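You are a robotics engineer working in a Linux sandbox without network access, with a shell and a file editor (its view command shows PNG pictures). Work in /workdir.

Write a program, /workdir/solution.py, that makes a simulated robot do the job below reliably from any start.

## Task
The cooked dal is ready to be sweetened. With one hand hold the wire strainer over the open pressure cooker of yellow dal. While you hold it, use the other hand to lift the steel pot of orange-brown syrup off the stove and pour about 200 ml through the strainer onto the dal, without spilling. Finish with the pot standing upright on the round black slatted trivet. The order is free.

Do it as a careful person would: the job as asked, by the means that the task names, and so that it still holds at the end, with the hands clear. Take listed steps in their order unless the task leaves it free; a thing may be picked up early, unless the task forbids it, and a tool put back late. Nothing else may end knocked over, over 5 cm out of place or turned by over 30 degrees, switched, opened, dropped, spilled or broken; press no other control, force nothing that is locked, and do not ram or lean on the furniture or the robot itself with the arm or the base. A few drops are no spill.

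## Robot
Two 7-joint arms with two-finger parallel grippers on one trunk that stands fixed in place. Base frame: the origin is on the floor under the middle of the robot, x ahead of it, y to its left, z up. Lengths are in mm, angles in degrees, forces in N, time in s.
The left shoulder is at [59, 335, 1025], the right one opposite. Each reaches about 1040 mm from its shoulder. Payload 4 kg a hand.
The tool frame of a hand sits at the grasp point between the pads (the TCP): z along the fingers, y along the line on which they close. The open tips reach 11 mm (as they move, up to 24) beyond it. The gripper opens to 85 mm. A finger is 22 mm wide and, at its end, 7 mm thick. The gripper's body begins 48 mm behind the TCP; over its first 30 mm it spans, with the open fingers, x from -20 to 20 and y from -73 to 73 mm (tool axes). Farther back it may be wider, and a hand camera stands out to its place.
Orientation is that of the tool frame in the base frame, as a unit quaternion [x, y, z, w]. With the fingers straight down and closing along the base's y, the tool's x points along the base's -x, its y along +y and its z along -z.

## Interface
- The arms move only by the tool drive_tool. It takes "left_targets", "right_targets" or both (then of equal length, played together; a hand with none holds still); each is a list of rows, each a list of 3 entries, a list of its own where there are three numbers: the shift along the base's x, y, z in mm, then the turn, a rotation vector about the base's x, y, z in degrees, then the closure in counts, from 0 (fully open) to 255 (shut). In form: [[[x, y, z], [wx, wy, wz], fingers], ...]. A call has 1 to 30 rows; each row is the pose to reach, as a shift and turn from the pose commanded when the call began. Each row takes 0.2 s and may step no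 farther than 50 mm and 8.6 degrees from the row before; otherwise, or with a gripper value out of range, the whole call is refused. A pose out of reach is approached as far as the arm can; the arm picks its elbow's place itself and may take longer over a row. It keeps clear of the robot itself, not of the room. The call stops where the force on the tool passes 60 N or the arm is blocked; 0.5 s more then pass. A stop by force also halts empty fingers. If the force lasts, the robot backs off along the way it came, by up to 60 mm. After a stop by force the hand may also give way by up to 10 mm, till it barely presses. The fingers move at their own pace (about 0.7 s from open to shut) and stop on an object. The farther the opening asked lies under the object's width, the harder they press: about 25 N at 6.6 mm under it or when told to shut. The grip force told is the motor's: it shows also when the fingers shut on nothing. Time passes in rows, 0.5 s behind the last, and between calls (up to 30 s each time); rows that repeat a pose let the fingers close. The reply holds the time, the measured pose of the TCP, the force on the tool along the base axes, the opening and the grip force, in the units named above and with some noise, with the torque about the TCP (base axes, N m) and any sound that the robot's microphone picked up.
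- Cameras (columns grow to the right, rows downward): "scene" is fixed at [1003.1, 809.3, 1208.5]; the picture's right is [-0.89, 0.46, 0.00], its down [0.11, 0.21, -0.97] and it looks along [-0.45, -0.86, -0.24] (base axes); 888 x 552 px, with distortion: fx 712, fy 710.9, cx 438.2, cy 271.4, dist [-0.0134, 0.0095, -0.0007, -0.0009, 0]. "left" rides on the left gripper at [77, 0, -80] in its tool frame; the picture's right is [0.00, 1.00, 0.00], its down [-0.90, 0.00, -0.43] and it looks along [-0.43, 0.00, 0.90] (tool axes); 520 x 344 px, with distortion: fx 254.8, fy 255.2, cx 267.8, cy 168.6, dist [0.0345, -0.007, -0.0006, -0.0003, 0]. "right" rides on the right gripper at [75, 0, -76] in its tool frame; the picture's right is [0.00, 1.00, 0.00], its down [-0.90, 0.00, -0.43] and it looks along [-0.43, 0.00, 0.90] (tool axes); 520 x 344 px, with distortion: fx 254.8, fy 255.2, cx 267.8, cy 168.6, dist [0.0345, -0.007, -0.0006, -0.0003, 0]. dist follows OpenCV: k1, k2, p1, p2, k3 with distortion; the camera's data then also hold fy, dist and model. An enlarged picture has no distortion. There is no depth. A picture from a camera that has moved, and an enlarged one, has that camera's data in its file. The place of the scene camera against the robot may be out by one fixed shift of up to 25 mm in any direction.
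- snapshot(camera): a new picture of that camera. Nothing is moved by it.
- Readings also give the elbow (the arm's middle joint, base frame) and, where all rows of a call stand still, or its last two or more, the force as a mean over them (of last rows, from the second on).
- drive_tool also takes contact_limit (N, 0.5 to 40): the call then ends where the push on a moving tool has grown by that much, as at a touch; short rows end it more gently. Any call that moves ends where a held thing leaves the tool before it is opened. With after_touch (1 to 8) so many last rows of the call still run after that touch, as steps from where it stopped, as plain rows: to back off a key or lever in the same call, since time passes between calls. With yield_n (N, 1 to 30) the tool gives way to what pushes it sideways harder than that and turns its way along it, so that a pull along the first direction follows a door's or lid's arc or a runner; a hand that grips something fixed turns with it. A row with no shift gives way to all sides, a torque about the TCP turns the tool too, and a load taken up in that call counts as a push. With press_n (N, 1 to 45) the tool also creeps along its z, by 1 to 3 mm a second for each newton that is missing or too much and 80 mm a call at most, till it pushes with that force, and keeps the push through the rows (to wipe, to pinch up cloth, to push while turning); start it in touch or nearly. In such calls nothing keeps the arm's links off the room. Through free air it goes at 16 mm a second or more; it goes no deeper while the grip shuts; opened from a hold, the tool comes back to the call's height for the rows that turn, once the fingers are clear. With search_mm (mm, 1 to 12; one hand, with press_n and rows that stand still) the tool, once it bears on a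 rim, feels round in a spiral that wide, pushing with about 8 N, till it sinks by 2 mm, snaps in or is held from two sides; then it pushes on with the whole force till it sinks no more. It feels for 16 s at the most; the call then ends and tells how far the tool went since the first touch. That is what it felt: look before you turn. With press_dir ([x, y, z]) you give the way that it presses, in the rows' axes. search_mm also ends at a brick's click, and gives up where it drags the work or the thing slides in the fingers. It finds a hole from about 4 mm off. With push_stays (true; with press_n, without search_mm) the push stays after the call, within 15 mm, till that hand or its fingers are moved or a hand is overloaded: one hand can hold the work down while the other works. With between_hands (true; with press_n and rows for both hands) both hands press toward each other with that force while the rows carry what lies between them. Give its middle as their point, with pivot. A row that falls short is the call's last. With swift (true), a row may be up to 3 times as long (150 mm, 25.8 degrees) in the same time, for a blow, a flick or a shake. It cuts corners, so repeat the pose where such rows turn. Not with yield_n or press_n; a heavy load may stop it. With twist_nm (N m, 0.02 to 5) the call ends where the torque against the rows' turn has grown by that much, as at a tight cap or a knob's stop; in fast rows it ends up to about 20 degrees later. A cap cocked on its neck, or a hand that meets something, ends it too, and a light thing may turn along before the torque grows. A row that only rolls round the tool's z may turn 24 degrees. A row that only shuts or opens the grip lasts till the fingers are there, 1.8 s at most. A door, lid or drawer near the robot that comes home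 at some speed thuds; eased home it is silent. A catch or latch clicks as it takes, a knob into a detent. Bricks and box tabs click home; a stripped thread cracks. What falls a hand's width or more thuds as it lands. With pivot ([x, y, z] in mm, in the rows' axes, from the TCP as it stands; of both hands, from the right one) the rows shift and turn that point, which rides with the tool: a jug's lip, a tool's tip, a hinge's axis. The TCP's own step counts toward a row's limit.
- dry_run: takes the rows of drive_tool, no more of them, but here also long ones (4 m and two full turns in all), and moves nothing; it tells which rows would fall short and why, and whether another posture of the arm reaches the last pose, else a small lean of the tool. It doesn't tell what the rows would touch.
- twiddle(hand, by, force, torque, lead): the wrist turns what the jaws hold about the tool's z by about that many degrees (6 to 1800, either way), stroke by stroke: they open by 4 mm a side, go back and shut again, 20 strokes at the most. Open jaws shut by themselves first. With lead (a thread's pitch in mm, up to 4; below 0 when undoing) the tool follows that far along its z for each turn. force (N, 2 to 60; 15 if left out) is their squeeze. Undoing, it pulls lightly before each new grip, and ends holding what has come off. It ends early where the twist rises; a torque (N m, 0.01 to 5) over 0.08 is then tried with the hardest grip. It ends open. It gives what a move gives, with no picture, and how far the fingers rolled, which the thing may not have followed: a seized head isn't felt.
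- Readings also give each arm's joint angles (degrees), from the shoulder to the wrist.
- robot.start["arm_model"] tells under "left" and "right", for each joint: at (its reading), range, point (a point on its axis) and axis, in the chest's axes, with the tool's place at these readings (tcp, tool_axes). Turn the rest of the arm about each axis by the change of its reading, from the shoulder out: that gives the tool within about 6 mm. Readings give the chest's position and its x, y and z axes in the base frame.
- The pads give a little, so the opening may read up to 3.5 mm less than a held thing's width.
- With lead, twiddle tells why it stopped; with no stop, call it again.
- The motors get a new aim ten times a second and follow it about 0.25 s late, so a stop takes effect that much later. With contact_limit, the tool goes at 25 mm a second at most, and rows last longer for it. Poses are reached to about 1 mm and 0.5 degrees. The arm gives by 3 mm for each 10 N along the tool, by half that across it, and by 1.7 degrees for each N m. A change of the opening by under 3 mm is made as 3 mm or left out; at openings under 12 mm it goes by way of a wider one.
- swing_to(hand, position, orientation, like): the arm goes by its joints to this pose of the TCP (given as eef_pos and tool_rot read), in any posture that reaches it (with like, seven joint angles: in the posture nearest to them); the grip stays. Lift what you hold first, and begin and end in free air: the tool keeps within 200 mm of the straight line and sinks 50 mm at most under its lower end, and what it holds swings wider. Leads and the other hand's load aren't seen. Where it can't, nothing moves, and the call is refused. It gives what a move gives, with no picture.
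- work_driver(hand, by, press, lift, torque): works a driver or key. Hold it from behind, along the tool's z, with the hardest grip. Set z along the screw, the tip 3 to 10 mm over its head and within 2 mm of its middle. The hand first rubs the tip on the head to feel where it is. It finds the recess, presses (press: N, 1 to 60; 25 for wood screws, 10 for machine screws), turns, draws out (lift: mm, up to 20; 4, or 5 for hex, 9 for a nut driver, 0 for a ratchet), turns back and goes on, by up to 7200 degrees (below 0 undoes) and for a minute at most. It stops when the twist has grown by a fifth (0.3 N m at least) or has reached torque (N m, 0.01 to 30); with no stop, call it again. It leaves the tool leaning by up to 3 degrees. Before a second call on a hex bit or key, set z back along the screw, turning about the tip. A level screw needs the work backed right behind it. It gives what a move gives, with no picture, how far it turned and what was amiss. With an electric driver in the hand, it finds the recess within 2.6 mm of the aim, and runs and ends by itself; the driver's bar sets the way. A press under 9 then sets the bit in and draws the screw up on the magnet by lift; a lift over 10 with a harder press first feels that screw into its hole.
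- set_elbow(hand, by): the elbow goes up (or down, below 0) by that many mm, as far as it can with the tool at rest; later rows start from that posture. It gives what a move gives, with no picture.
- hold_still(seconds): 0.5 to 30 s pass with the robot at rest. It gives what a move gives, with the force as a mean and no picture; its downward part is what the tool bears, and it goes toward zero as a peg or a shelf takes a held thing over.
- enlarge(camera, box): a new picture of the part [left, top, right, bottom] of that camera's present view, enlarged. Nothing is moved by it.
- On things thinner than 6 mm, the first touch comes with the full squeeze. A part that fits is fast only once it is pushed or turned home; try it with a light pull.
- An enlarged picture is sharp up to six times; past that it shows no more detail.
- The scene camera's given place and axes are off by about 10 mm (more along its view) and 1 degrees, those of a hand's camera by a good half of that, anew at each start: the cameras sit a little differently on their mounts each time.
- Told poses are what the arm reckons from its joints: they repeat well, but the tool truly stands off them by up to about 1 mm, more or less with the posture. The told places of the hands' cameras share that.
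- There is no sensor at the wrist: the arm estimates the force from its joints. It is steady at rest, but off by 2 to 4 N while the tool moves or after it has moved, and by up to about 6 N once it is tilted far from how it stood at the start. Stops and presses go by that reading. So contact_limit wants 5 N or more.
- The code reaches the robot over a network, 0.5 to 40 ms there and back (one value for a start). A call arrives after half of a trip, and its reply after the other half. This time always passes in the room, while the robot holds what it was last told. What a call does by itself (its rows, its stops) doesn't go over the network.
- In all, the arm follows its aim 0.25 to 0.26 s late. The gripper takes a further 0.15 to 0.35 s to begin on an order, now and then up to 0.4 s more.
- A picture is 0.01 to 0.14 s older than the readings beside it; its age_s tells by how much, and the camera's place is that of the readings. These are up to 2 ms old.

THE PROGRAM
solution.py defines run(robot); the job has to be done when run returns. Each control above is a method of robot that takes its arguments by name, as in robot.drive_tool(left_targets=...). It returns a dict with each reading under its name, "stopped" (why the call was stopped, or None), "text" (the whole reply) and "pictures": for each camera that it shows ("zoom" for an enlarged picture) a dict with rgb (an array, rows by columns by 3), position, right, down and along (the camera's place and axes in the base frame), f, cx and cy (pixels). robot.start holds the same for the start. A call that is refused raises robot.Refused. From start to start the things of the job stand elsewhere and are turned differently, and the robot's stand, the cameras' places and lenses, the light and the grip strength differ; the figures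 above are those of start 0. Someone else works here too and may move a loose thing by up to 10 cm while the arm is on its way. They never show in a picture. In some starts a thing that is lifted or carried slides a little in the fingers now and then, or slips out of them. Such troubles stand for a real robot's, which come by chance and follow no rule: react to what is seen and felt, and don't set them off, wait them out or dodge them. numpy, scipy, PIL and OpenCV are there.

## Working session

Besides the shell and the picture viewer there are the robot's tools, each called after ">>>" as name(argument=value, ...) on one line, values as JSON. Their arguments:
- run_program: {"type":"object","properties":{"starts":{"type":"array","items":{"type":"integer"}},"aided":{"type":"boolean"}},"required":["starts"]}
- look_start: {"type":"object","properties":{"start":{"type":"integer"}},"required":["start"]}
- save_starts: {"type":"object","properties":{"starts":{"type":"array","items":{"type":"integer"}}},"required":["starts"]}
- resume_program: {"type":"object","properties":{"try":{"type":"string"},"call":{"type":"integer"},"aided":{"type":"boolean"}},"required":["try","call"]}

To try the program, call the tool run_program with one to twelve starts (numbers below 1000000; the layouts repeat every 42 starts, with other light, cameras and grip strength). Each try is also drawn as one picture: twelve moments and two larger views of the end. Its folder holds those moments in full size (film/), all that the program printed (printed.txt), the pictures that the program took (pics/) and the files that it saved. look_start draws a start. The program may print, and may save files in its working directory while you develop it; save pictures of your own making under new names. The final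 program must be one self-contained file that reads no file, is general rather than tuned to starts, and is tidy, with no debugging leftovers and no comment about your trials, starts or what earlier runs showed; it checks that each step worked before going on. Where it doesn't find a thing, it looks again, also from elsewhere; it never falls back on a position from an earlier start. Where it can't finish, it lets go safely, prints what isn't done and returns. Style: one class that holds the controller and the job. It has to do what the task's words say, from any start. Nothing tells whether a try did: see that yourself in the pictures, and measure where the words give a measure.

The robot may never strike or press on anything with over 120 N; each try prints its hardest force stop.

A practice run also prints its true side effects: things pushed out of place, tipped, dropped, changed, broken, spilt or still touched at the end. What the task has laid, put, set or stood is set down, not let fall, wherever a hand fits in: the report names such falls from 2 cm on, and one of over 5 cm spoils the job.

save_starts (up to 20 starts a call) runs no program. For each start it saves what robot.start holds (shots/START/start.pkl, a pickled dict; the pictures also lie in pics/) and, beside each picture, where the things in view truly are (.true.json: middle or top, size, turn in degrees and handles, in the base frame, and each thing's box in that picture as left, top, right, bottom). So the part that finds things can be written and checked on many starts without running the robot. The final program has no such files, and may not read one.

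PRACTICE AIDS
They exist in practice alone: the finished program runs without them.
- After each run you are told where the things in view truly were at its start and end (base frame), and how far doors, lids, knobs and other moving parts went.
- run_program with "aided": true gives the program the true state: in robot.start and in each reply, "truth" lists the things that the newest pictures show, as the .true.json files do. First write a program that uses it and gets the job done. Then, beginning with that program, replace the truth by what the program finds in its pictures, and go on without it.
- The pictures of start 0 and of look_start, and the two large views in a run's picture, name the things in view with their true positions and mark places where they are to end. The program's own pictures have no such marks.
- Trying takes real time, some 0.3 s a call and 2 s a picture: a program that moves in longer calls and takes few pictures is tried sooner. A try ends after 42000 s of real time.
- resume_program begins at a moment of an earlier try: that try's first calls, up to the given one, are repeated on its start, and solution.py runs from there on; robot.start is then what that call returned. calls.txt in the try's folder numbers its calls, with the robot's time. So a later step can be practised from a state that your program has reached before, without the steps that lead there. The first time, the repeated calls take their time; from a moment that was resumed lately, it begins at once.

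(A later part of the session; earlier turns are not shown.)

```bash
        twist = self.arm[hand].sense * self.readings[f"{hand}_joint angles"][6]
        twist += yaw - wrap(bearing(ends[1]) - bearing(ends[0]))
        if abs(twist) > 190 and not self.has_pot(hand):
            yaw -= 360 * np.sign(twist)
        rest = turn_between(start, frame(yaw=-yaw) @ goal)
        near, far = min(280, *(norm(out[:2]) for out in ends)), max(690, *(norm(out) for out in ends))
        return [self.within_reach(hand, rigid(start[:3, 3] + t * (goal - start)[:3, 3],
                                              rotation(t * yaw * UP) @ rotation(t * rest) @ start[:3, :3]), near, far)
                for t in np.linspace(0, 1, 41)]

    def drive(self, hand, poses, touch=None):
        """Plays poses, one a row. Tells whether it was ended by the touch (N) that was asked for."""
        base = self.tool(hand)
        limit = {"contact_limit": touch} if touch else {}
        for first in range(0, len(poses), 30):
            rows = [[(pose - base)[:3, 3].tolist(), turn_between(base, pose).tolist(), self.closure[hand]]
                    for pose in poses[first:first + 30]]
            self.readings = self.robot.drive_tool(**{f"{hand}_targets": rows}, **limit)
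            self.check_loads()
            if self.readings["stopped"]:
                if touch:
                    return True
                raise RuntimeError(f"the {hand} arm was {self.readings['stopped']}")
            base = poses[first + len(rows) - 1]
        return False

    def raise_elbow(self, hand):
        """Keeps the arm in the posture that the planning reckons with."""
        sag = self.elbow(hand, self.tool(hand))[2] - self.readings[f"{hand}_elbow"][2]
        if sag > 25:
            self.readings = self.robot.set_elbow(hand=hand, by=float(sag))

    def move(self, hand, goal, pace=BRISK, slack=5.0):
        for _ in range(3):
            self.drive(hand, paced(self.path_to(hand, goal), pace))
            if distance(self.tool(hand), goal) < slack and norm(turn_between(self.tool(hand), goal)) < 0.4 * slack:
                return
        raise RuntimeError(f"the {hand} arm cannot get to {np.round(goal[:3, 3])}")

    def pass_by(self, hand, goal, pace=BRISK):
        """Moves to a way point, or as near to it as the arm can come."""
        if self.has_pot(hand):
            self.move(hand, self.within_reach(hand, goal, 240.0, 712.0), pace, 8.0)
            return
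        try:
            self.move(hand, self.within_reach(hand, self.unbent(hand, goal), 200.0, 712.0), pace, 30.0)
        finally:
            self.raise_elbow(hand)

    def lift_to(self, hand, height, pace=BRISK):
        lift = height - self.tool(hand)[2, 3]
        if lift > 5:
            self.pass_by(hand, shifted(self.tool(hand), lift * UP), pace)

    def feel_toward(self, hand, goal, pace, force, slack):
        """Moves till the goal or a touch, twice if the touch comes early; tells whether it got near."""
        for _ in range(2):
            self.drive(hand, paced(self.path_to(hand, goal), pace), touch=force)
            if distance(self.tool(hand), goal) < slack:
                return True
        return False

    def set_fingers(self, hand, *closures):
        self.closure[hand] = closures[-1]
        rows = [[[0, 0, 0], [0, 0, 0], closure] for closure in closures]
        self.readings = self.robot.drive_tool(**{f"{hand}_targets": rows})

    def wait(self, seconds):
        self.readings = self.robot.hold_still(seconds=seconds)
        self.check_loads()

    def opening(self, name):
        return self.readings[f"{self.hand_of[name]}_gripper_width"]

    def check_loads(self):
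        for name in list(self.held):
            if self.opening(name) < 6.0:
                self.place[name] = self.pose_of(name)
                del self.held[name]
                raise RuntimeError(f"the {name} slipped out of the fingers")

    def rise(self, hand):
        """Takes an empty hand straight up, over everything on the worktop; opens it and points it down."""
        self.lift_to(hand, self.worktop + 290)
        if self.closure[hand] != OPEN:
            self.set_fingers(hand, OPEN)
        tool = self.tool(hand)
        if tilt_of(tool) < 105:
            self.pass_by(hand, frame(tool[:3, 3] - 60 * tool[:3, 2] + 60 * UP, camera_bearing(tool), roll=180))

    def stand_back(self, hand):
        """Takes a hand, with what it holds, out of the other's way."""
        if self.has_pot(hand):
            aside = self.plan.staging if self.pot_is_clamped() else frame(self.burner, self.heading_of("pot"))
            self.carry_over("pot", aside, self.burner[2] + POT_LIFT)
        elif hand == "left" and "strainer" in self.held:
            self.carry_over("strainer", self.strainer_home, self.place["cooker"][2, 3] + 85)
        else:
            self.rise(hand)
            shoulder = self.arm[hand].shoulder
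            side = np.sign(shoulder[1])
            twist = np.clip(self.twist(hand, self.tool(hand)), -90, 90)
            place = shoulder * (1, 1, 0) + 400 * toward(15 * side) + (self.worktop + 330) * UP
            self.travel(hand, frame(place, 15 * side + twist, roll=180))

    def travel(self, hand, goal, pace=BRISK):
        """Moves to a way point unless the hand is there already."""
        if distance(self.tool(hand), goal) > 6 or norm(turn_between(self.tool(hand), goal)) > 2:
            self.pass_by(hand, goal, pace)

    def carry_over(self, name, pose, height):
        """Lifts a thing to a height and carries it level to above a pose."""
        hand, above = self.hand_of[name], self.tool_for(name, shifted(pose, (height - pose[2, 3]) * UP))
        self.lift_to(hand, above[2, 3], CARRY)
        self.travel(hand, above, CARRY)

    # Looking

    def look(self, hand, at=None, radius=None):
        """A picture from a hand; with a place and a radius, an enlarged one of that part."""
        if at is None:
            return make_view(self.robot.snapshot(camera=hand)["pictures"][hand], self.tool(hand))
        whole = make_view(self.robot.start["pictures"][hand], self.tool(hand))
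        camera, size = whole.tool @ self.mount[hand], np.array(whole.grey.shape[::-1])
        pixels = project(whole, camera, at + arc(radius)[:, :3])
        half = size * min(np.max(np.ptp(pixels, axis=0) / size), 1.0) / 2
        middle = np.clip((pixels.min(axis=0) + pixels.max(axis=0)) / 2, half, size - half)
        box = [int(value) for value in (*(middle - half), *(middle + half))]
        return make_view(self.robot.enlarge(camera=hand, box=box)["pictures"]["zoom"], whole.tool)

    def vantage(self, hand, target, side, dip, away, roll, pan=0.0):
        """A tool pose from which the camera has the target in view, above the fingers."""
        sight = frame(target, bearing(target - self.arm[hand].shoulder) + side, dip, roll) @ frame((-away, 0, 0))
        on_sight = frame(yaw=pan, pitch=10) @ frame(yaw=-90, roll=-90) @ inv(self.mount[hand])
        for _ in range(5):
            tool = sight @ on_sight
            position = sight[:3, 3] + (self.within_reach(hand, tool, near=330.0) - tool)[:3, 3]
            sight = rigid(position, swing(sight[:3, 0], target - position) @ sight[:3, :3])
        return self.within_reach(hand, sight @ on_sight, near=330.0)

    def search(self, hand, *names):
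        """Looks over the worktop from one place after another till the things are found."""
        side, missing = np.sign(self.arm[hand].shoulder[1]), set(names)
        lookouts = [(560, 230, 0), (880, 0, 180), (540, 0, 0), (540, 450, 0), (520, -200, 0), (800, 300, 100)]
        if hand == "left":
            lookouts.append(lookouts.pop(1))
        self.rise(hand)
        for x, y, height in lookouts:
            target = np.array([x, side * y, self.worktop + height])
            self.pass_by(hand, self.vantage(hand, target, 0, 50 if height else 80, 520 - height, 0))
            view = self.look(hand)
            for name in sorted(missing):
                around = target * (1, 1, 0) + (self.worktop + THINGS[name].height) * UP
                pose = detect(view, self.mount[hand], name, around, 420)
                if pose is not None:
                    self.place[name] = pose
                    missing.remove(name)
            if not missing:
                return
        raise RuntimeError(f"cannot find the {' or the '.join(sorted(missing))}")

    def middle_of(self, name):
        return apply(self.place[name], (58 if name in ("strainer", "cooker") else 0, 0, 0))

    def find(self, name):
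        """Takes a close look at a thing where it was last seen, and searches for it if it is gone."""
        hand = self.hand_of[name]
        self.rise(hand)
        for _ in range(2):
            around = self.middle_of(name)
            on_stove = name == "pot" and around[0] > self.burner[0] + STOVE_BOX[0, 0]
            around[2] = self.worktop + (POT_HEIGHT if name == "pot" and not on_stove else THINGS[name].height)
            self.pass_by(hand, self.vantage(hand, around, 0, 55 if on_stove else 80, 370, 0))
            pose = detect(self.look(hand), self.mount[hand], name, around, 200)
            if pose is not None:
                self.place[name] = pose
                return
            self.search(hand, name)
        raise RuntimeError(f"cannot get a good look at the {name}")

    def stands_still(self, view, hand, name, least=0.5):
        """Whether a thing is where it was last seen; if so, its place is refined."""
        rocking = 5 if tilt_of(self.place[name]) > 5 else 0
        spread = (6, 6, 1, rocking, 0, 2 if THINGS[name].turns else 0)
        pose, grade = refit(view, self.mount[hand], name, self.place[name], outline_of(name), spread, (9, 5, 3, 2))
        if grade < least or distance(pose, self.place[name]) > 9:
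            return False
        self.place[name] = without_roll(pose)
        return True

    def calibrate(self, name):
        """Fits a camera's mount and a thing's pose to views from several sides, and returns the views."""
        hand, seen = self.hand_of[name], []
        radius, sights = SIGHTS[name]
        for sight in sights:
            self.pass_by(hand, self.vantage(hand, self.middle_of(name), *sight))
            view = self.look(hand, self.middle_of(name), radius)
            pose = detect(view, self.mount[hand], name, self.place[name][:3, 3], 60)
            if pose is not None:
                seen.append((view, pose))
        if len(seen) >= 3:
            views, poses = zip(*sorted(seen, key=lambda pair: tilt_of(pair[1])))
            start = rigid(np.mean(poses, axis=0)[:3, 3], poses[len(poses) // 2][:3, :3])
            spread = (20, 20, 20, 0.3, 0.3 + tilt_of(poses[-1]) / 2, 5 if THINGS[name].turns else 0)
            pose, mount, share = fit(views, self.mount[hand], start, outline_of(name), spread,
                                     mount_spread=(4, 4, 10, 0.6, 0.6, 0.6), reaches=(22, 12, 6, 3, 2, 2))
            if share > 0.6:
                self.place[name], self.mount[hand] = pose, mount
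                self.disturbed.discard(name)
                return views
        self.disturbed.add(name)
        raise RuntimeError(f"cannot measure where the {name} is")

    def gauge(self):
        """Measures where the pot stands and how much syrup it holds."""
        views, mount = self.calibrate("pot"), self.mount[self.hand_of["pot"]]
        pots = [fit([view], mount, self.place["pot"], outline_of("pot"), (3, 3, 3, 0, 0, 0))[0] for view in views]
        level = syrup_level(views, mount, pots)
        if level is None:
            raise RuntimeError("cannot see the syrup's level")
        self.left_ml, self.gauged = volume_under(level, 0.0), True

    def pose_of(self, name):
        return self.tool(self.hand_of[name]) @ self.held[name]

    def heading_of(self, name):
        return bearing(self.pose_of(name)[:3, 0])

    def tool_for(self, name, pose):
        return pose @ inv(self.held[name])

    def check_seat(self, name):
        """Measures how a thing sits in the fingers now, and returns the picture."""
        hand, pivot = self.hand_of[name], self.grip[name].tool[:3, 3]
        view, outline = self.look(hand), HANDLE if name == "strainer" else outline_of(name)
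        spread = (1.5, 0.7, 1, 1.5, 10, 1) if name == "strainer" else (6, 6, 6, 5, 5, 0)
        best_grade, best = 0.4, None
        for dip in (0, 4, -4, 8, -8, 12, -12, 16, -16, 21, -21):
            guess = self.pose_of(name) @ frame(pivot, pitch=dip) @ inv(frame(pivot))
            pose, grade = refit(view, self.mount[hand], name, guess, outline, spread, (7, 3, 2), pivot)
            if grade > best_grade + 0.05:
                best_grade, best = grade, pose
            if grade > 0.82:
                break
        if best is None:
            raise RuntimeError(f"cannot see how the {name} sits in the fingers")
        self.held[name] = inv(view.tool) @ best
        return view

    def slippage(self, name):
        """How far a thing has slid and by how much it has tipped since it was taken."""
        taken = self.grip[name].tool
        return distance(inv(self.held[name]), taken), angle_between(taken[2, :3], self.held[name][:3, 2])

    # Planning

    def ring_place(self, offset):
        """A place for the strainer's ring over the cooker's mouth, off its middle toward the left arm."""
        cooker = self.place["cooker"][:3, 3]
        return cooker + offset * toward(bearing(self.arm["left"].shoulder - cooker)) + 27 * UP

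    def plan_pour(self):
        """Where to hold the strainer and from which side to pour, with both arms at ease and apart."""
        grip, options = clamp_grip().tool, []
        steepest = tilt_for_volume(self.full_ml - WANTED_ML - CLINGING_ML)
        for offset, heading in product((0, 15, 30), range(10, 101, 10)):
            ring = self.ring_place(offset)
            staging = frame((*(ring - (POT_RADIUS + 85) * toward(heading))[:2], self.burner[2] + POT_LIFT), heading)
            pots = [staging, pouring_pose(ring, heading, 0), pouring_pose(ring, heading, steepest)]
            right_ease = min(self.ease("right", pot @ grip, downward=False) for pot in pots)
            right = np.vstack([[*self.limb("right", pot @ grip), *placed(pot, BODIES["pot"])] for pot in pots[1:]])
            for handle in range(max(heading - 40, 40), min(heading + 80, 130) + 1, 10):
                left = self.tool_for("strainer", frame(ring, handle))
                margin = min(right_ease, self.ease("left", left), spheres_gap(self.limb("left", left), right))
                score = min(margin, 25) + 0.1 * margin - 0.2 * offset - 0.05 * abs(heading - handle)
                options.append((score, SimpleNamespace(ring=ring, handle=handle, heading=heading, staging=staging)))
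        self.plan = max(options, key=lambda option: option[0])[1]

    def strainer_over_cooker(self, lift=0.0):
        return self.tool_for("strainer", frame(self.plan.ring + lift * UP, self.plan.handle))

    def make_way(self, *tools):
        """Holds the strainer as near over the cooker as the way of the right arm and the pot allows."""
        pot = placed(inv(clamp_grip().tool), BODIES["pot"])
        stops = [np.vstack([self.limb("right", tool), placed(tool, pot)]) for tool in tools]
        way = np.vstack([a + t * (b - a) for a, b in zip(stops, stops[1:]) for t in np.linspace(0, 1, 8)])
        for aside in range(0, 701, 20):
            goal = self.within_reach("left", shifted(self.strainer_over_cooker(50), (0, aside, 0)), 280.0, 705.0)
            strainer = placed(goal @ self.held["strainer"], BODIES["strainer"])
            if spheres_gap(self.limb("left", goal), way) > 70 and spheres_gap(strainer, way) > 35:
                break
        self.lift_to("left", goal[2, 3], CARRY)
        self.travel("left", goal, CARRY)

    def clamp_for_pot(self):
        """The clamp that comes from the front, between the burner's prongs and clear of the cooker."""
        grip = clamp_grip()

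        def margin(tool):
            return min(self.cooker_gap(placed(backed(tool, STAND_OFF), np.vstack([HAND, KNUCKLES]))), 20)

        tools = [frame(self.place["pot"][:3, 3], heading) @ grip.tool for heading in (6, 0, -6, 12, -12)]
        return max(tools, key=margin), grip

    def rim_for_pot(self, hand):
        """The firmest grip on the pot's rim that a hand can reach."""
        centre, options = self.place["pot"][:3, 3], []
        outward = bearing(centre - self.arm[hand].shoulder)
        for aside, slant in product((0, 25, -25, 50, -50, 75), RIM_SLANTS):
            grip = rim_grip(*slant)
            tool = frame(centre, outward + aside - bearing(-backed(grip.tool, self.arm[hand].hand)[:3, 3])) @ grip.tool
            margin = min(self.ease(hand, tool), self.ease(hand, backed(tool, STAND_OFF)), self.room_gap(placed(tool, HAND)),
                         self.spot_on_trivet(hand, grip.tool)[1])
            options.append((margin, tool, grip))
            if margin > 12:
                break
        return max(options, key=lambda option: option[0])[1:]

    def grip_for_strainer(self):
        """The most upright grip that has room here and gives the arm enough reach at the cooker."""
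        def merit(lean):
            grip = strainer_grip(lean).tool
            tools = [backed(self.place["strainer"] @ grip, by) for by in (0, STAND_OFF)]
            here = min(min(self.room_gap(placed(tool, HAND[1:])), self.ease("left", tool) + 25) for tool in tools)
            there = max(self.ease("left", frame(self.ring_place(15), handle) @ grip) for handle in range(60, 131, 10))
            return 10 * min(here, 10) + min(there, 35)

        grip = strainer_grip(max((0, 5, 10, 15, 20, 25, -5, -10, -15), key=merit))
        return self.place["strainer"] @ grip.tool, grip

    def spot_on_trivet(self, hand, grip):
        """The pot's pose on the trivet with its flange clear of the stove, and the hand's margin there."""
        centre = self.place["trivet"][:3, 3] + POT_HEIGHT * UP
        flange = arc(POT_RADIUS, spacing=8.0)[:, :4] * (1, 1, 1, 0)
        spots = [centre + offset * toward(a) for offset in (0, 4, 8, 12, 16, 20) for a in range(0, 360, 30)]
        spot = max(spots, key=lambda s: min(self.room_gap(placed(frame(s), flange)), 8) - 0.1 * norm(s - centre))
        straight = bearing(spot - self.arm[hand].shoulder) - bearing(-backed(grip, self.arm[hand].hand)[:3, 3])

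        def margin(aside):
            tool = frame(spot, straight + aside) @ grip
            gap = self.room_gap(placed(tool, HAND))
            return min(gap, self.ease(hand, tool), self.ease(hand, shifted(tool, 160 * UP)) + 30, 40)

        aside = max(range(-120, 121, 10), key=lambda aside: margin(aside) - 0.03 * abs(aside))
        return frame(spot, straight + aside), margin(aside)

    # Taking and leaving

    def take(self, name, grip_for):
        """Brings the open fingers round a thing, looking again on the way, and shuts them."""
        hand = self.hand_of[name]
        self.disturbed.add(name)
        goal, grip = grip_for()
        ready = backed(goal, STAND_OFF)
        self.rise(hand)
        self.closure[hand] = grip.ajar
        self.pass_by(hand, shifted(ready, max(self.worktop + 290 - ready[2, 3], 20) * UP))
        self.move(hand, ready, CARRY, 12.0)
        if not self.stands_still(self.look(hand), hand, name):
            raise RuntimeError(f"the {name} is no longer where it was")
        goal, self.grip[name] = grip_for()
        self.move(hand, backed(goal, 45), GENTLE)
        if self.feel_toward(hand, goal, GENTLE, 9, 5) and self.stands_still(self.look(hand), hand, name):
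            self.set_fingers(hand, (grip.ajar + 2 * grip.near) // 3, grip.near, SHUT, SHUT)
            if abs(self.opening(name) - grip.width) < 6:
                self.held[name] = inv(self.grip[name].tool)
                return
        self.let_go(name)
        raise RuntimeError(f"the {name} was not between the fingers")

    def lift_off(self, name, *shifts):
        """Lifts a thing a little; if it does not follow the fingers, it is set down again."""
        hand = self.hand_of[name]
        path = [shifted(self.tool(hand), by) for by in (0 * UP, *shifts)]
        self.drive(hand, paced(path, LIFTING))
        try:
            self.check_seat(name)
            slid, tipped = self.slippage(name)
            if slid > 8 or tipped > (12 if name == "strainer" else 6):
                raise RuntimeError(f"the {name} turned in the fingers")
        except RuntimeError:
            self.drive(hand, paced(path[::-1], LIFTING), touch=15)
            self.held[name] = inv(self.grip[name].tool)
            self.let_go(name)
            raise

    def let_go(self, name):
        hand, grip = self.hand_of[name], self.grip[name]
        if name in self.held:
            self.place[name] = self.pose_of(name)
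            del self.held[name]
        if self.closure[hand] != grip.ajar:
            self.set_fingers(hand, grip.near, (grip.ajar + 2 * grip.near) // 3, grip.ajar, grip.ajar)
        self.pass_by(hand, backed(self.tool(hand), STAND_OFF), GENTLE)

    def lower_onto(self, name, pose, press, slack):
        """Lowers a thing till it stands at a pose; tells whether nothing stopped it sooner."""
        hand = self.hand_of[name]
        self.check_seat(name)
        self.move(hand, self.tool_for(name, shifted(pose, 12 * UP)), GENTLE)
        return self.feel_toward(hand, self.tool_for(name, shifted(pose, -press * UP)), CREEP, 7, press + slack)

    # The steps of the job

    def survey(self):
        self.stand_back("left")
        self.search("right", "cooker", "pot")
        self.gauge()
        self.full_ml, self.burner = self.left_ml, self.place["pot"][:3, 3]
        self.find("cooker")
        self.stand_back("right")
        self.search("left", "strainer", "trivet")
        self.calibrate("strainer")
        self.worktop = self.place["strainer"][2, 3] - STRAINER_HEIGHT
        self.find("trivet")
        self.strainer_home = self.place["strainer"]

    def find_anew(self, name):
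        """Finds a thing again, with the other hand out of the way, if it may have been moved."""
        if name in self.disturbed:
            self.stand_back(OTHER[self.hand_of[name]])
            self.find(name)
            if name == "strainer" or self.place[name][2, 3] > self.burner[2] - 30:
                self.calibrate(name)

    def take_strainer(self):
        self.find_anew("strainer")
        self.take("strainer", self.grip_for_strainer)
        self.strainer_at_home = False
        self.lift_off("strainer", 20 * UP)

    def clamp_pot(self):
        self.find_anew("pot")
        self.stand_back("right")
        self.plan_pour()
        tool, grip = self.clamp_for_pot()
        ready = backed(tool, STAND_OFF)
        self.make_way(self.tool("right"), shifted(ready, 110 * UP), ready, tool, self.plan.staging @ grip.tool)
        self.take("pot", self.clamp_for_pot)
        self.lift_off("pot", 25 * UP)

    def line_up(self):
        """Brings the strainer into the cooker's mouth, with the pot waiting beside it."""
        self.plan_pour()
        self.make_way(self.tool("right"), self.tool_for("pot", self.plan.staging))
        self.stand_back("right")
        self.check_seat("pot")
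        slid, tipped = self.slippage("pot")
        if slid > 10 or tipped > 8:
            self.return_pot()
            raise RuntimeError("the pot sits too loosely for pouring")
        self.check_seat("strainer")
        self.pass_by("left", self.strainer_over_cooker(50), CARRY)
        if not self.stands_still(self.check_seat("strainer"), "left", "cooker"):
            self.pass_by("left", self.strainer_over_cooker(200), CARRY)
            before = self.place["cooker"]
            seen = detect(self.look("left"), self.mount["left"], "cooker", before[:3, 3], 200)
            if seen is None:
                raise RuntimeError("cannot see the cooker under the strainer")
            if distance(seen, before) > 9:
                self.place["cooker"] = seen
                raise RuntimeError("the cooker is no longer where it was")
            self.pass_by("left", self.strainer_over_cooker(50), CARRY)
        self.move("left", self.strainer_over_cooker(), GENTLE)

    def check_seats(self):
        """Measures both grips, and brings the strainer back under the lip if it has slid."""
        self.check_seat("pot")
        self.check_seat("strainer")
        if norm(self.pose_of("strainer")[:3, 3] - self.plan.ring) > 8:
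            self.move("left", self.strainer_over_cooker(), GENTLE)

    def tilt_pot(self, end, pace):
        start = tilt_of(self.pose_of("pot"))
        tilts = np.linspace(start, end, int(abs(end - start) / 2) + 2)[1:]
        path = [self.tool_for("pot", pouring_pose(self.plan.ring, self.plan.heading, tilt)) for tilt in tilts]
        self.drive("right", paced([self.tool("right")] + path, pace))

    def pour(self):
        """Tilts the pot slowly till it can hold no more than is to stay in it, and lets that run off."""
        onset = tilt_for_volume(self.left_ml + 50)
        steepest = tilt_for_volume(self.full_ml - WANTED_ML - CLINGING_ML)
        self.check_seats()
        self.move("right", self.tool_for("pot", pouring_pose(self.plan.ring, self.plan.heading, 0)), CARRY)
        try:
            self.tilt_pot(onset, TIPPING)
            self.check_seats()
            self.gauged, self.pours = False, self.pours + 1
            self.tilt_pot(steepest - 3, POURING)
            self.check_seat("pot")
            self.tilt_pot(steepest, POURING)
            self.wait(RUN_OFF_S)
        finally:
            if "pot" in self.held:
                self.tilt_pot(0, TIPPING)
        self.wait(DRIP_S)

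    def return_strainer(self):
        if "strainer" not in self.held:
            self.take_strainer()
        self.stand_back("right")
        self.check_seat("strainer")
        self.stand_back("left")
        self.check_seat("strainer")
        self.pass_by("left", self.tool_for("strainer", shifted(self.strainer_home, 40 * UP)), CARRY)
        if not self.lower_onto("strainer", self.strainer_home, 0.0, 10):
            raise RuntimeError("something is in the strainer's place")
        self.let_go("strainer")
        self.strainer_at_home = True
        self.rise("left")

    def return_pot(self):
        """Stands the pot on the burner again."""
        hand = self.hand_of["pot"]
        self.stand_back(OTHER[hand]) if "strainer" not in self.held else None
        self.check_seat("pot")
        self.place["pot"] = frame(self.burner)
        heading = bearing(self.clamp_for_pot()[0][:3, 2]) if self.pot_is_clamped() else self.heading_of("pot")
        self.carry_over("pot", frame(self.burner, heading), self.burner[2] + POT_LIFT)
        if not self.lower_onto("pot", frame(self.burner, heading), 5, 6):
            raise RuntimeError("something is in the pot's way on the burner")
        self.let_go("pot")
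        self.place["pot"] = frame(self.burner)
        self.rise(hand)

    def pinch_pot(self):
        """Takes the pot by its rim with the hand that has less far to reach, here and at the trivet."""
        self.find_anew("pot")
        ends = np.array([self.place[name][:2, 3] for name in ("pot", "trivet")])
        hand = min(self.arm, key=lambda hand: norm(ends - self.arm[hand].shoulder[:2], axis=1).max())
        self.hand_of["pot"] = hand
        self.stand_back(OTHER[hand])
        self.take("pot", lambda: self.rim_for_pot(hand))
        inward = toward(bearing(-self.outreach(hand, self.tool(hand))))
        self.lift_off("pot", 16 * UP, 25 * UP + 10 * inward)

    def watch_trivet(self):
        """Aims the free hand's camera at the trivet, from the side that the pot leaves free."""
        hand, centre = OTHER[self.hand_of["pot"]], self.place["trivet"][:3, 3]
        side = -70 if hand == "left" else 95
        self.rise(hand)
        self.pass_by(hand, self.vantage(hand, centre, side - bearing(centre - self.arm[hand].shoulder), 44, 480, 0))

    def trivet_in_place(self, least):
        """Whether the watching camera shows the trivet where it was last seen."""
        hand = OTHER[self.hand_of["pot"]]
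        return self.stands_still(self.look(hand, self.place["trivet"][:3, 3], 150), hand, "trivet", least)

    def follow_trivet(self):
        """Finds a trivet that has been moved, with the pot held out of the way."""
        self.stand_back(self.hand_of["pot"])
        self.hand_of["trivet"] = OTHER[self.hand_of["pot"]]
        self.find("trivet")
        self.stand_back(self.hand_of["trivet"])

    def set_pot_down(self):
        hand = self.hand_of["pot"]
        self.watch_trivet()
        if self.trivet_in_place(0.5):
            self.check_seat("pot")
            spot = self.spot_on_trivet(hand, inv(self.held["pot"]))[0]
            self.carry_over("pot", spot, self.burner[2] + 25)
            self.check_seat("pot")
            self.move(hand, self.tool_for("pot", shifted(spot, 45 * UP)), CARRY)
            if self.trivet_in_place(0.3) and self.lower_onto("pot", spot, 7, 6):
                self.let_go("pot")
                self.rise(hand)
                return
        self.follow_trivet()
        raise RuntimeError("the trivet is no longer where it was")

    def check_pot_on_trivet(self):
        """Looks whether the pot stands level over the trivet's middle and at the trivet's height."""
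        hand, centre = OTHER[self.hand_of["pot"]], self.place["trivet"][:3, 3]
        view = self.look(hand, centre + 40 * UP, 150)
        pose, grade = refit(view, self.mount[hand], "pot", frame(self.place["pot"][:3, 3]), outline_of("pot"),
                            (8, 8, 8, 3, 3, 0), (14, 7, 3, 2))
        off = pose[:3, 3] - centre - POT_HEIGHT * UP
        if grade < 0.5 or tilt_of(pose) > 5 or norm(off[:2]) > 35 or abs(off[2]) > 10:
            raise RuntimeError("the pot does not stand well on the trivet")
        self.pot_on_trivet = True

    def poured_ml(self):
        return self.full_ml - self.left_ml

    def sweeten(self):
        """Pours, and tops up if the level shows that too little has run."""
        if self.strainer_home is None:
            self.survey()
        while True:
            if not self.gauged:
                self.clear_hands()
                self.gauge()
            if self.poured_ml() > WANTED_ML - SHORT_ML or self.pours == POURS:
                return
            if "strainer" not in self.held:
                self.take_strainer()
            if "pot" not in self.held:
                self.clamp_pot()
            self.line_up()
            self.pour()

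    def clear_hands(self):
        if not self.strainer_at_home:
            self.return_strainer()
        if self.pot_is_clamped():
            self.return_pot()

    def put_away(self):
        self.clear_hands()
        if "pot" not in self.held:
            self.pinch_pot()
        self.set_pot_down()
        self.check_pot_on_trivet()

    def put_down(self, name):
        """Lowers a thing onto whatever is under it, and lets go."""
        hand = self.hand_of[name]
        self.feel_toward(hand, shifted(self.tool(hand), (self.worktop - self.tool(hand)[2, 3]) * UP), GENTLE, 7, 1)
        self.let_go(name)
        self.rise(hand)

    def keep_trying(self, task, times):
        for _ in range(times):
            try:
                task()
                return True
            except (RuntimeError, self.robot.Refused) as trouble:
                print(f"Trouble: {trouble}.")
        return False

    def run(self):
        self.keep_trying(self.sweeten, TROUBLES)
        if self.strainer_home is not None:
            self.keep_trying(self.put_away, TROUBLES)
        if "pot" in self.held:
            self.keep_trying(self.return_pot, 1)
        for name in list(self.held):
            self.keep_trying(lambda: self.put_down(name), 1)
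        for hand in self.arm:
            self.keep_trying(lambda: self.rise(hand), 1)
        print(f"Poured about {self.poured_ml():.0f} ml." if self.gauged else "The amount poured is not measured.")
        undone = {"pouring the syrup": self.gauged and self.poured_ml() <= WANTED_ML - SHORT_ML,
                  "putting the strainer back": not self.strainer_at_home,
                  "standing the pot on the trivet": not self.pot_on_trivet}
        for step in filter(undone.get, undone):
            print(f"Not done: {step}.")
E
python3 - <<'E'
s=open('/workdir/dev/head.py').read()
s=s.replace("POURS, TROUBLES = 3, 10\n","RUN_OFF_S, DRIP_S = 2.5, 2.0\nPOURS, TROUBLES = 3, 8\n")
s=s.replace("COOKER_RADIUS, COOKER_HEIGHT = 124.0, 116.0\n","COOKER_RADIUS, COOKER_HEIGHT = 124.0, 116.0\nCOOKER_HANDLES = ((-152, -28, -50), (278, 28, -8))\n")
s=s.replace("TIPPING, POURING = (14.0, 3.0, 2), (5.0, 0.9, 1)\n","LIFTING, TIPPING, POURING = (5.0, 1.0, 2), (14.0, 3.0, 2), (5.0, 0.9, 1)\n")
s=s.replace("OPEN, SHUT = 0, 255\n",'''OPEN, SHUT = 0, 255
OTHER = {"left": "right", "right": "left"}
STAND_OFF, POT_LIFT = 65.0, 48.0
RIM_SLANTS = ((67, 25, 47), (66, 30, 46), (65, 35, 45), (63, 35, 44), (62, 38, 44), (60, 40, 43))  # firmest first

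# For measuring a thing: the radius that is enlarged, and the side, dip, distance, roll and pan of each view.
SIGHTS = {
    "pot": (125, [(-25, 48, 290, 60, -12), (25, 45, 290, 60, 12), (0, 58, 280, -10, 0), (-10, 45, 290, -80, 0)]),
    "strainer": (190, [(0, 85, 300, -10, 0), (60, 62, 300, 20, 0), (-60, 62, 300, -20, 0), (0, 80, 320, 100, 0)]),
}
''')
open('/workdir/dev/head.py','w').write(s)
E
cat > dev/mk.py <<'E'
# usage: mk.py main.py [mark.pkl]; core.py = head.py + job.py
import sys,base64,zlib,pickle
core=open('/workdir/dev/head.py').read()+open('/workdir/dev/job.py').read(); open('/workdir/dev/core.py','w').write(core)
if len(sys.argv)>1:
    if sys.argv[1]=='final': s=core+'\n\ndef run(robot):\n    Job(robot).run()\n'
    else:
        s=core+open('/workdir/dev/hooks.py').read()
        if len(sys.argv)>2:
            b=open(sys.argv[2],'rb').read(); s+=f'STATE={base64.b64encode(zlib.compress(b))!r}\n'; print('resume at call',pickle.loads(b)[2])
        s+=open(sys.argv[1]).read()
    compile(s,'s','exec'); open('/workdir/solution.py','w').write(s)
E
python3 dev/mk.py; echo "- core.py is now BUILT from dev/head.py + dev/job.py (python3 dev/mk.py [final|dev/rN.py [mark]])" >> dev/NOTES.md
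cat > dev/k3.py <<'E'
exec(open('/workdir/dev/vt.py').read())
for s in range(40):
    j=offline(s); j.full_ml=j.left_ml=485; t0=time.time()
    tool,g=j.grip_for_strainer(); lean=180-tilt_of(g.tool); j.held['strainer']=inv(g.tool); j.grip['strainer']=g
    e0=min(j.ease('left',tool),j.ease('left',backed(tool,65))); r0=j.room_gap(placed(tool,HAND[1:])); t1=time.time()
    j.plan_pour(); p=j.plan; t2=time.time(); cg=clamp_grip().tool
    er=[j.ease('right',P@cg,False) for P in (p.staging,pouring_pose(p.ring,p.heading,0),pouring_pose(p.ring,p.heading,41))]
    ct,_=j.clamp_for_pot(); cgap=j.cooker_gap(placed(backed(ct,65),np.vstack([HAND,KNUCKLES])))
    o=f"{s:2d} lean{lean:3.0f} e{e0:4.0f} r{r0:3.0f} | off{norm((p.ring-j.place['cooker'][:3,3])[:2]):3.0f} hd{p.heading:3d} h{p.handle:4d} L{j.ease('left',j.strainer_over_cooker()):4.0f} R{np.round(er).astype(int)} | cl{bearing(ct[:3,2]):3.0f} g{cgap:3.0f}"
    ends=np.array([j.place[n][:2,3] for n in('pot','trivet')]); d={h:norm(ends-j.arm[h].shoulder[:2],axis=1).max() for h in j.arm}; h=min(d,key=d.get); t3=time.time()
    tool,g=j.rim_for_pot(h); k=[i for i,x in enumerate(RIM_SLANTS) if np.allclose(rim_grip(*x).tool,g.tool)][0]; sp,m=j.spot_on_trivet(h,g.tool)
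    print(o,f"| {h[0]} {d[h]:.0f} k{k} e{j.ease(h,tool):3.0f} m{m:3.0f} tw{j.twist(h,tool):4.0f}>{j.twist(h,sp@g.tool):4.0f} t{t2-t1:.1f} {time.time()-t3:.1f}")
E
python3 dev/k3.py
```

```text
[{'name': 'burner head', 'centre': [819.0, 50.0, 918.0], 'size': [66.0, 66.0, 21.0], 'yaw': -90.0, 'tilt': 0, 'foot_top_z': [907.0, 928.0]}, {'name': 'pan support', 'centre': [822.0, 48.0, 924.0], 'size': [183.0, 180.0, 41.0], 'yaw': -90.0, 'tilt': 0, 'foot_top_z': [904.0, 945.0]}]
 0 lean 15 e 120 r 73 | off  0 hd 60 h 100 L  26 R[ 37  53 114] | cl  6 g 36 | l 906 k2 e 29 m 40 tw -54> -86 t0.2 0.1
 1 lean  5 e 100 r 75 | off  0 hd 70 h 100 L  34 R[ 35  52 111] | cl  6 g 26 | l 916 k2 e 20 m 40 tw -54> -87 t0.2 0.1
 2 lean  0 e 114 r 13 | off  0 hd 70 h  80 L  24 R[ 35  52 111] | cl  6 g 26 | r 872 k0 e 26 m 40 tw -60> -60 t0.1 0.0
 3 lean 25 e  58 r 68 | off  0 hd 40 h  90 L  31 R[29 51 59] | cl  6 g119 | r 813 k0 e 81 m 40 tw -60> -90 t0.1 0.0
 4 lean  5 e 122 r 75 | off  0 hd 60 h  90 L  25 R[43 58 98] | cl  6 g 26 | r 859 k0 e 38 m 40 tw -60>-116 t0.1 0.0
 5 lean  0 e 124 r 13 | off 15 hd 70 h  90 L  19 R[25 44 99] | cl  6 g 26 | r 858 k0 e 40 m 40 tw -60> -60 t0.1 0.0
 6 lean  0 e 131 r 45 | off  0 hd 60 h  60 L  30 R[60 46 53] | cl  6 g 26 | l 857 k0 e 40 m 40 tw -60>-128 t0.1 0.0
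 7 lean  5 e 117 r 54 | off  0 hd 70 h 100 L  36 R[ 27  45 101] | cl  6 g 47 | l 858 k0 e 39 m 40 tw -60> -91 t0.1 0.0
 8 lean 25 e 116 r 68 | off 15 hd 50 h 110 L  23 R[ 43  58 122] | cl  6 g 70 | r 902 k1 e 15 m 40 tw -57> -57 t0.1 0.0
 9 lean  0 e 113 r 13 | off  0 hd 70 h  80 L  27 R[ 35  52 111] | cl  6 g 26 | r 872 k0 e 26 m 40 tw -60> -60 t0.1 0.0
10 lean  5 e 126 r 23 | off  0 hd 60 h 100 L  36 R[42 58 91] | cl  6 g 28 | l 813 k0 e 81 m 40 tw -60>-128 t0.1 0.0
11 lean  5 e  88 r 75 | off  0 hd 70 h 110 L  34 R[ 36  53 112] | cl -6 g 37 | r 873 k0 e 26 m 40 tw -60> -60 t0.1 0.0
12 lean 15 e  78 r 73 | off  0 hd 50 h 100 L  41 R[51 65 64] | cl  6 g 84 | l 813 k0 e 81 m 40 tw -60>-108 t0.1 0.0
13 lean 10 e 125 r 74 | off  0 hd 60 h 100 L  40 R[ 32  50 106] | cl  6 g 50 | l 915 k2 e 20 m 40 tw -54> -87 t0.1 0.1
14 lean  0 e  94 r 13 | off  0 hd 70 h  70 L  78 R[47 62 71] | cl  6 g 26 | l 814 k0 e 80 m 40 tw -60>-108 t0.1 0.0
15 lean  0 e  92 r 13 | off  0 hd 70 h  70 L  82 R[47 62 71] | cl  6 g 26 | l 808 k0 e 86 m 40 tw -60>-109 t0.1 0.0
16 lean  0 e  99 r 75 | off  0 hd 70 h  80 L  21 R[ 39  55 117] | cl  6 g 24 | r 919 k2 e 17 m 40 tw -54>-121 t0.1 0.1
17 lean  5 e  88 r 75 | off  0 hd 60 h 100 L  29 R[ 38  55 102] | cl  6 g 32 | l 873 k0 e 26 m 40 tw -60>-106 t0.1 0.0
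18 lean 20 e  95 r 57 | off  0 hd 50 h 100 L  42 R[51 64 88] | cl  6 g 57 | r 873 k0 e 25 m 40 tw -60> -60 t0.1 0.0
19 lean  0 e 124 r 13 | off 15 hd 70 h  90 L  18 R[25 44 99] | cl  6 g 26 | r 858 k0 e 39 m 40 tw -60> -74 t0.1 0.0
20 lean 25 e 104 r 68 | off 30 hd 50 h 100 L  19 R[24 43 98] | cl  6 g123 | r 860 k0 e 37 m 40 tw -60>-108 t0.1 0.0
21 lean  0 e 121 r 75 | off  0 hd 60 h  60 L  33 R[60 45 52] | cl  6 g 26 | l 854 k0 e 43 m 40 tw -60>-112 t0.1 0.0
22 lean  0 e 128 r 44 | off  0 hd 70 h  80 L  28 R[ 35  52 111] | cl  6 g 26 | r 873 k0 e 26 m 40 tw -60> -60 t0.1 0.0
23 lean  0 e 112 r 13 | off  0 hd 70 h  80 L  29 R[ 35  52 111] | cl  6 g 26 | l 872 k0 e 26 m 40 tw -60>-107 t0.1 0.0
24 lean  0 e  93 r 13 | off  0 hd 70 h  70 L  80 R[47 62 70] | cl  6 g 26 | l 811 k0 e 84 m 40 tw -60>-108 t0.1 0.0
25 lean  0 e 114 r 13 | off  0 hd 70 h  80 L  26 R[ 35  52 111] | cl  6 g 26 | l 876 k0 e 22 m 40 tw -60> -92 t0.1 0.0
26 lean  0 e 113 r 13 | off  0 hd 70 h  80 L  28 R[ 35  52 111] | cl  6 g 26 | l 874 k0 e 25 m 40 tw -60>-111 t0.1 0.0
27 lean  0 e 117 r 13 | off  0 hd 80 h  80 L  22 R[25 43 96] | cl  6 g 26 | l 899 k1 e 18 m 40 tw -57> -88 t0.1 0.0
28 lean  0 e 127 r 13 | off  0 hd 70 h 110 L  19 R[ 35  52 111] | cl  6 g 26 | l 920 k2 e 16 m 40 tw -54> -86 t0.1 0.1
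29 lean  5 e  93 r 75 | off  0 hd 60 h 100 L  35 R[43 58 95] | cl  6 g 26 | r 855 k0 e 42 m 40 tw -60>-139 t0.1 0.0
30 lean  5 e 128 r 43 | off  0 hd 60 h  80 L  28 R[29 50 67] | cl  6 g 45 | r 872 k0 e 26 m 40 tw -60> -60 t0.1 0.0
31 lean  5 e  73 r 33 | off  0 hd 70 h 100 L  31 R[ 25  43 100] | cl  6 g 52 | l 851 k0 e 46 m 40 tw -60>-126 t0.1 0.0
32 lean 10 e 132 r 74 | off  0 hd 50 h 100 L  23 R[42 59 58] | cl  6 g 79 | r 827 k0 e 68 m 40 tw -60> -74 t0.1 0.0
33 lean 15 e  -2 r 73 | off  0 hd 60 h 100 L  39 R[ 44  59 124] | cl -0 g 26 | r 855 k0 e 42 m 40 tw -60> -60 t0.1 0.0
34 lean 25 e -24 r 68 | off  0 hd 50 h 100 L  46 R[ 36  53 106] | cl  6 g103 | r 873 k0 e 25 m 40 tw -60> -60 t0.1 0.0
35 lean  5 e  79 r 12 | off  0 hd 60 h  90 L  28 R[44 59 89] | cl  6 g 55 | l 858 k0 e 39 m 40 tw -60>-109 t0.1 0.0
36 lean 15 e 102 r 73 | off  0 hd 50 h 100 L  30 R[39 56 76] | cl  6 g 55 | r 857 k0 e 40 m 40 tw -60> -74 t0.1 0.0
37 lean  0 e  88 r 75 | off  0 hd 70 h  80 L  28 R[22 42 93] | cl  6 g 26 | r 807 k0 e 86 m 40 tw -60> -74 t0.1 0.0
38 lean  0 e 118 r 13 | off  0 hd 80 h  80 L  18 R[25 43 96] | cl  6 g 26 | l 902 k1 e 15 m 40 tw -57> -88 t0.2 0.1
39 lean 20 e 100 r 72 | off  0 hd 60 h 100 L  38 R[ 35  52 112] | cl  6 g 86 | l 902 k1 e 15 m 40 tw -57> -88 t0.3 0.1
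```

```bash
cd /workdir && ls -la . dev | head -120 && wc -l dev/head.py dev/job.py dev/hooks.py dev/mk.py
```

```text
.:
total 84
drwxr-xr-x  7 agent agent  4096 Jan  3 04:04 .
drwxr-xr-x 22 root  root   4096 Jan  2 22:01 ..
drwxr-xr-x  2 agent agent  4096 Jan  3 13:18 dev
drwxr-xr-x  2 agent agent  4096 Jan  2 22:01 pics
drwxr-xr-x 69 agent agent  4096 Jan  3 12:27 runs
drwxr-xr-x 42 agent agent  4096 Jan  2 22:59 shots
-rw-r--r--  1 agent agent 57250 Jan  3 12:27 solution.py
drwxr-xr-x  3 agent agent  4096 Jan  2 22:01 start0

dev:
total 40464
drwxr-xr-x 2 agent agent    4096 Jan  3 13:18 .
drwxr-xr-x 7 agent agent    4096 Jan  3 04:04 ..
-rw-r--r-- 1 agent agent     649 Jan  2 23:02 a1.py
-rw-r--r-- 1 agent agent    2142 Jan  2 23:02 a2.py
-rw-r--r-- 1 agent agent    1115 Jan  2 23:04 a3.py
-rw-r--r-- 1 agent agent    1149 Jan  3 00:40 a4.py
-rw-r--r-- 1 agent agent    2919 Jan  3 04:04 base.py
-rw-r--r-- 1 agent agent 3562605 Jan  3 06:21 c0.png
-rw-r--r-- 1 agent agent 3425436 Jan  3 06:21 c12.png
-rw-r--r-- 1 agent agent 3506828 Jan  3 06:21 c21.png
-rw-r--r-- 1 agent agent 3587845 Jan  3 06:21 c3.png
-rw-r--r-- 1 agent agent 3434736 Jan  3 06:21 c31.png
-rw-r--r-- 1 agent agent 3407356 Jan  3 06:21 c33.png
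-rw-r--r-- 1 agent agent 3394060 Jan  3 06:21 c35.png
-rw-r--r-- 1 agent agent 3276680 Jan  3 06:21 c8.png
-rw-r--r-- 1 agent agent    1138 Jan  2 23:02 cam.py
-rw-r--r-- 1 agent agent    4548 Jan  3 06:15 collect.py
-rw-r--r-- 1 agent agent   59471 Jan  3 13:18 core.py
-rw-r--r-- 1 agent agent   44145 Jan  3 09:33 core_v1.py
-rw-r--r-- 1 agent agent   49017 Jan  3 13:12 core_v2.py
-rw-r--r-- 1 agent agent     882 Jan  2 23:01 e1.py
-rw-r--r-- 1 agent agent    1660 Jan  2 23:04 e2.py
-rw-r--r-- 1 agent agent    1705 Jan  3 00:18 e3.py
-rw-r--r-- 1 agent agent     710 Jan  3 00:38 e4.py
-rw-r--r-- 1 agent agent    3179 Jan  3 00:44 e5.py
-rw-r--r-- 1 agent agent    2252 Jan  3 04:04 e6.py
-rw-r--r-- 1 agent agent    1666 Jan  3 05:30 e7.py
-rw-r--r-- 1 agent agent     958 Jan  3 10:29 g1.py
-rw-r--r-- 1 agent agent     646 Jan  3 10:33 g2.py
-rw-r--r-- 1 agent agent     626 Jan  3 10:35 g3.py
-rw-r--r-- 1 agent agent     905 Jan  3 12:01 g4.py
-rw-r--r-- 1 agent agent     550 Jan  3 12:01 g5.py
-rw-r--r-- 1 agent agent     571 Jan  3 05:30 geo.py
-rw-r--r-- 1 agent agent   21907 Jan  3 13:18 head.py
-rw-r--r-- 1 agent agent    5144 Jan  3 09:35 hooks.py
-rw-r--r-- 1 agent agent   37564 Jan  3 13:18 job.py
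-rw-r--r-- 1 agent agent    1173 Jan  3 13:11 k1.py
-rw-r--r-- 1 agent agent     455 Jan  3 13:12 k2.py
-rw-r--r-- 1 agent agent    1366 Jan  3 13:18 k3.py
-rw-r--r-- 1 agent agent     853 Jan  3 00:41 kin.py
-rw-r--r-- 1 agent agent    1479 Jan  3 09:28 l1.py
-rw-r--r-- 1 agent agent 2815285 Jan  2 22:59 m0.png
-rw-r--r-- 1 agent agent 2839037 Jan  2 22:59 m1.png
-rw-r--r-- 1 agent agent 2892021 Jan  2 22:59 m2.png
-rw-r--r-- 1 agent agent 2933425 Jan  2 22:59 m3.png
-rw-r--r-- 1 agent agent     653 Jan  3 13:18 mk.py
-rw-r--r-- 1 agent agent     479 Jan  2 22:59 mont.py
-rw-r--r-- 1 agent agent 1244530 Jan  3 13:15 o.png
-rw-r--r-- 1 agent agent  613767 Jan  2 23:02 o2.png
-rw-r--r-- 1 agent agent    1650 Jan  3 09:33 p1.py
-rw-r--r-- 1 agent agent    1181 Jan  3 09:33 p2.py
-rw-r--r-- 1 agent agent     180 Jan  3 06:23 part_const.py
-rw-r--r-- 1 agent agent    1421 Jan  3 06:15 part_geo.py
-rw-r--r-- 1 agent agent   11284 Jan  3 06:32 part_see.py
-rw-r--r-- 1 agent agent     587 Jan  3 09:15 pp.py
-rw-r--r-- 1 agent agent      74 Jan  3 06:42 r1.py
-rw-r--r-- 1 agent agent     144 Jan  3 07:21 r2.py
-rw-r--r-- 1 agent agent    1688 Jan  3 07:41 r3.py
-rw-r--r-- 1 agent agent     814 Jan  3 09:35 r4.py
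-rw-r--r-- 1 agent agent    3158 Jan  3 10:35 r5.py
-rw-r--r-- 1 agent agent    3384 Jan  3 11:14 r6.py
-rw-r--r-- 1 agent agent     982 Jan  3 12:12 r7.py
-rw-r--r-- 1 agent agent    3089 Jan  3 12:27 r8.py
-rw-r--r-- 1 agent agent     614 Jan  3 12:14 raw.py
-rw-r--r-- 1 agent agent     611 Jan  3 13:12 s1.py
-rw-r--r-- 1 agent agent    1694 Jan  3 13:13 s2.py
-rw-r--r-- 1 agent agent    1555 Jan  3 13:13 s3.py
-rw-r--r-- 1 agent agent     843 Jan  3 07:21 show.py
-rw-r--r-- 1 agent agent     685 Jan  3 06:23 t1.py
-rw-r--r-- 1 agent agent    1204 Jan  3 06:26 t2.py
-rw-r--r-- 1 agent agent    2126 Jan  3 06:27 t3.py
-rw-r--r-- 1 agent agent     783 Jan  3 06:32 t4.py
-rw-r--r-- 1 agent agent    1494 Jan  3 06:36 t5.py
-rw-r--r-- 1 agent agent     506 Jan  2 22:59 tab.py
-rwxr-xr-x 1 agent agent     260 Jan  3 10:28 tr.sh
-rw-r--r-- 1 agent agent    1116 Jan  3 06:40 vt.py
  474 dev/head.py
  743 dev/job.py
   75 dev/hooks.py
   11 dev/mk.py
 1303 total
```

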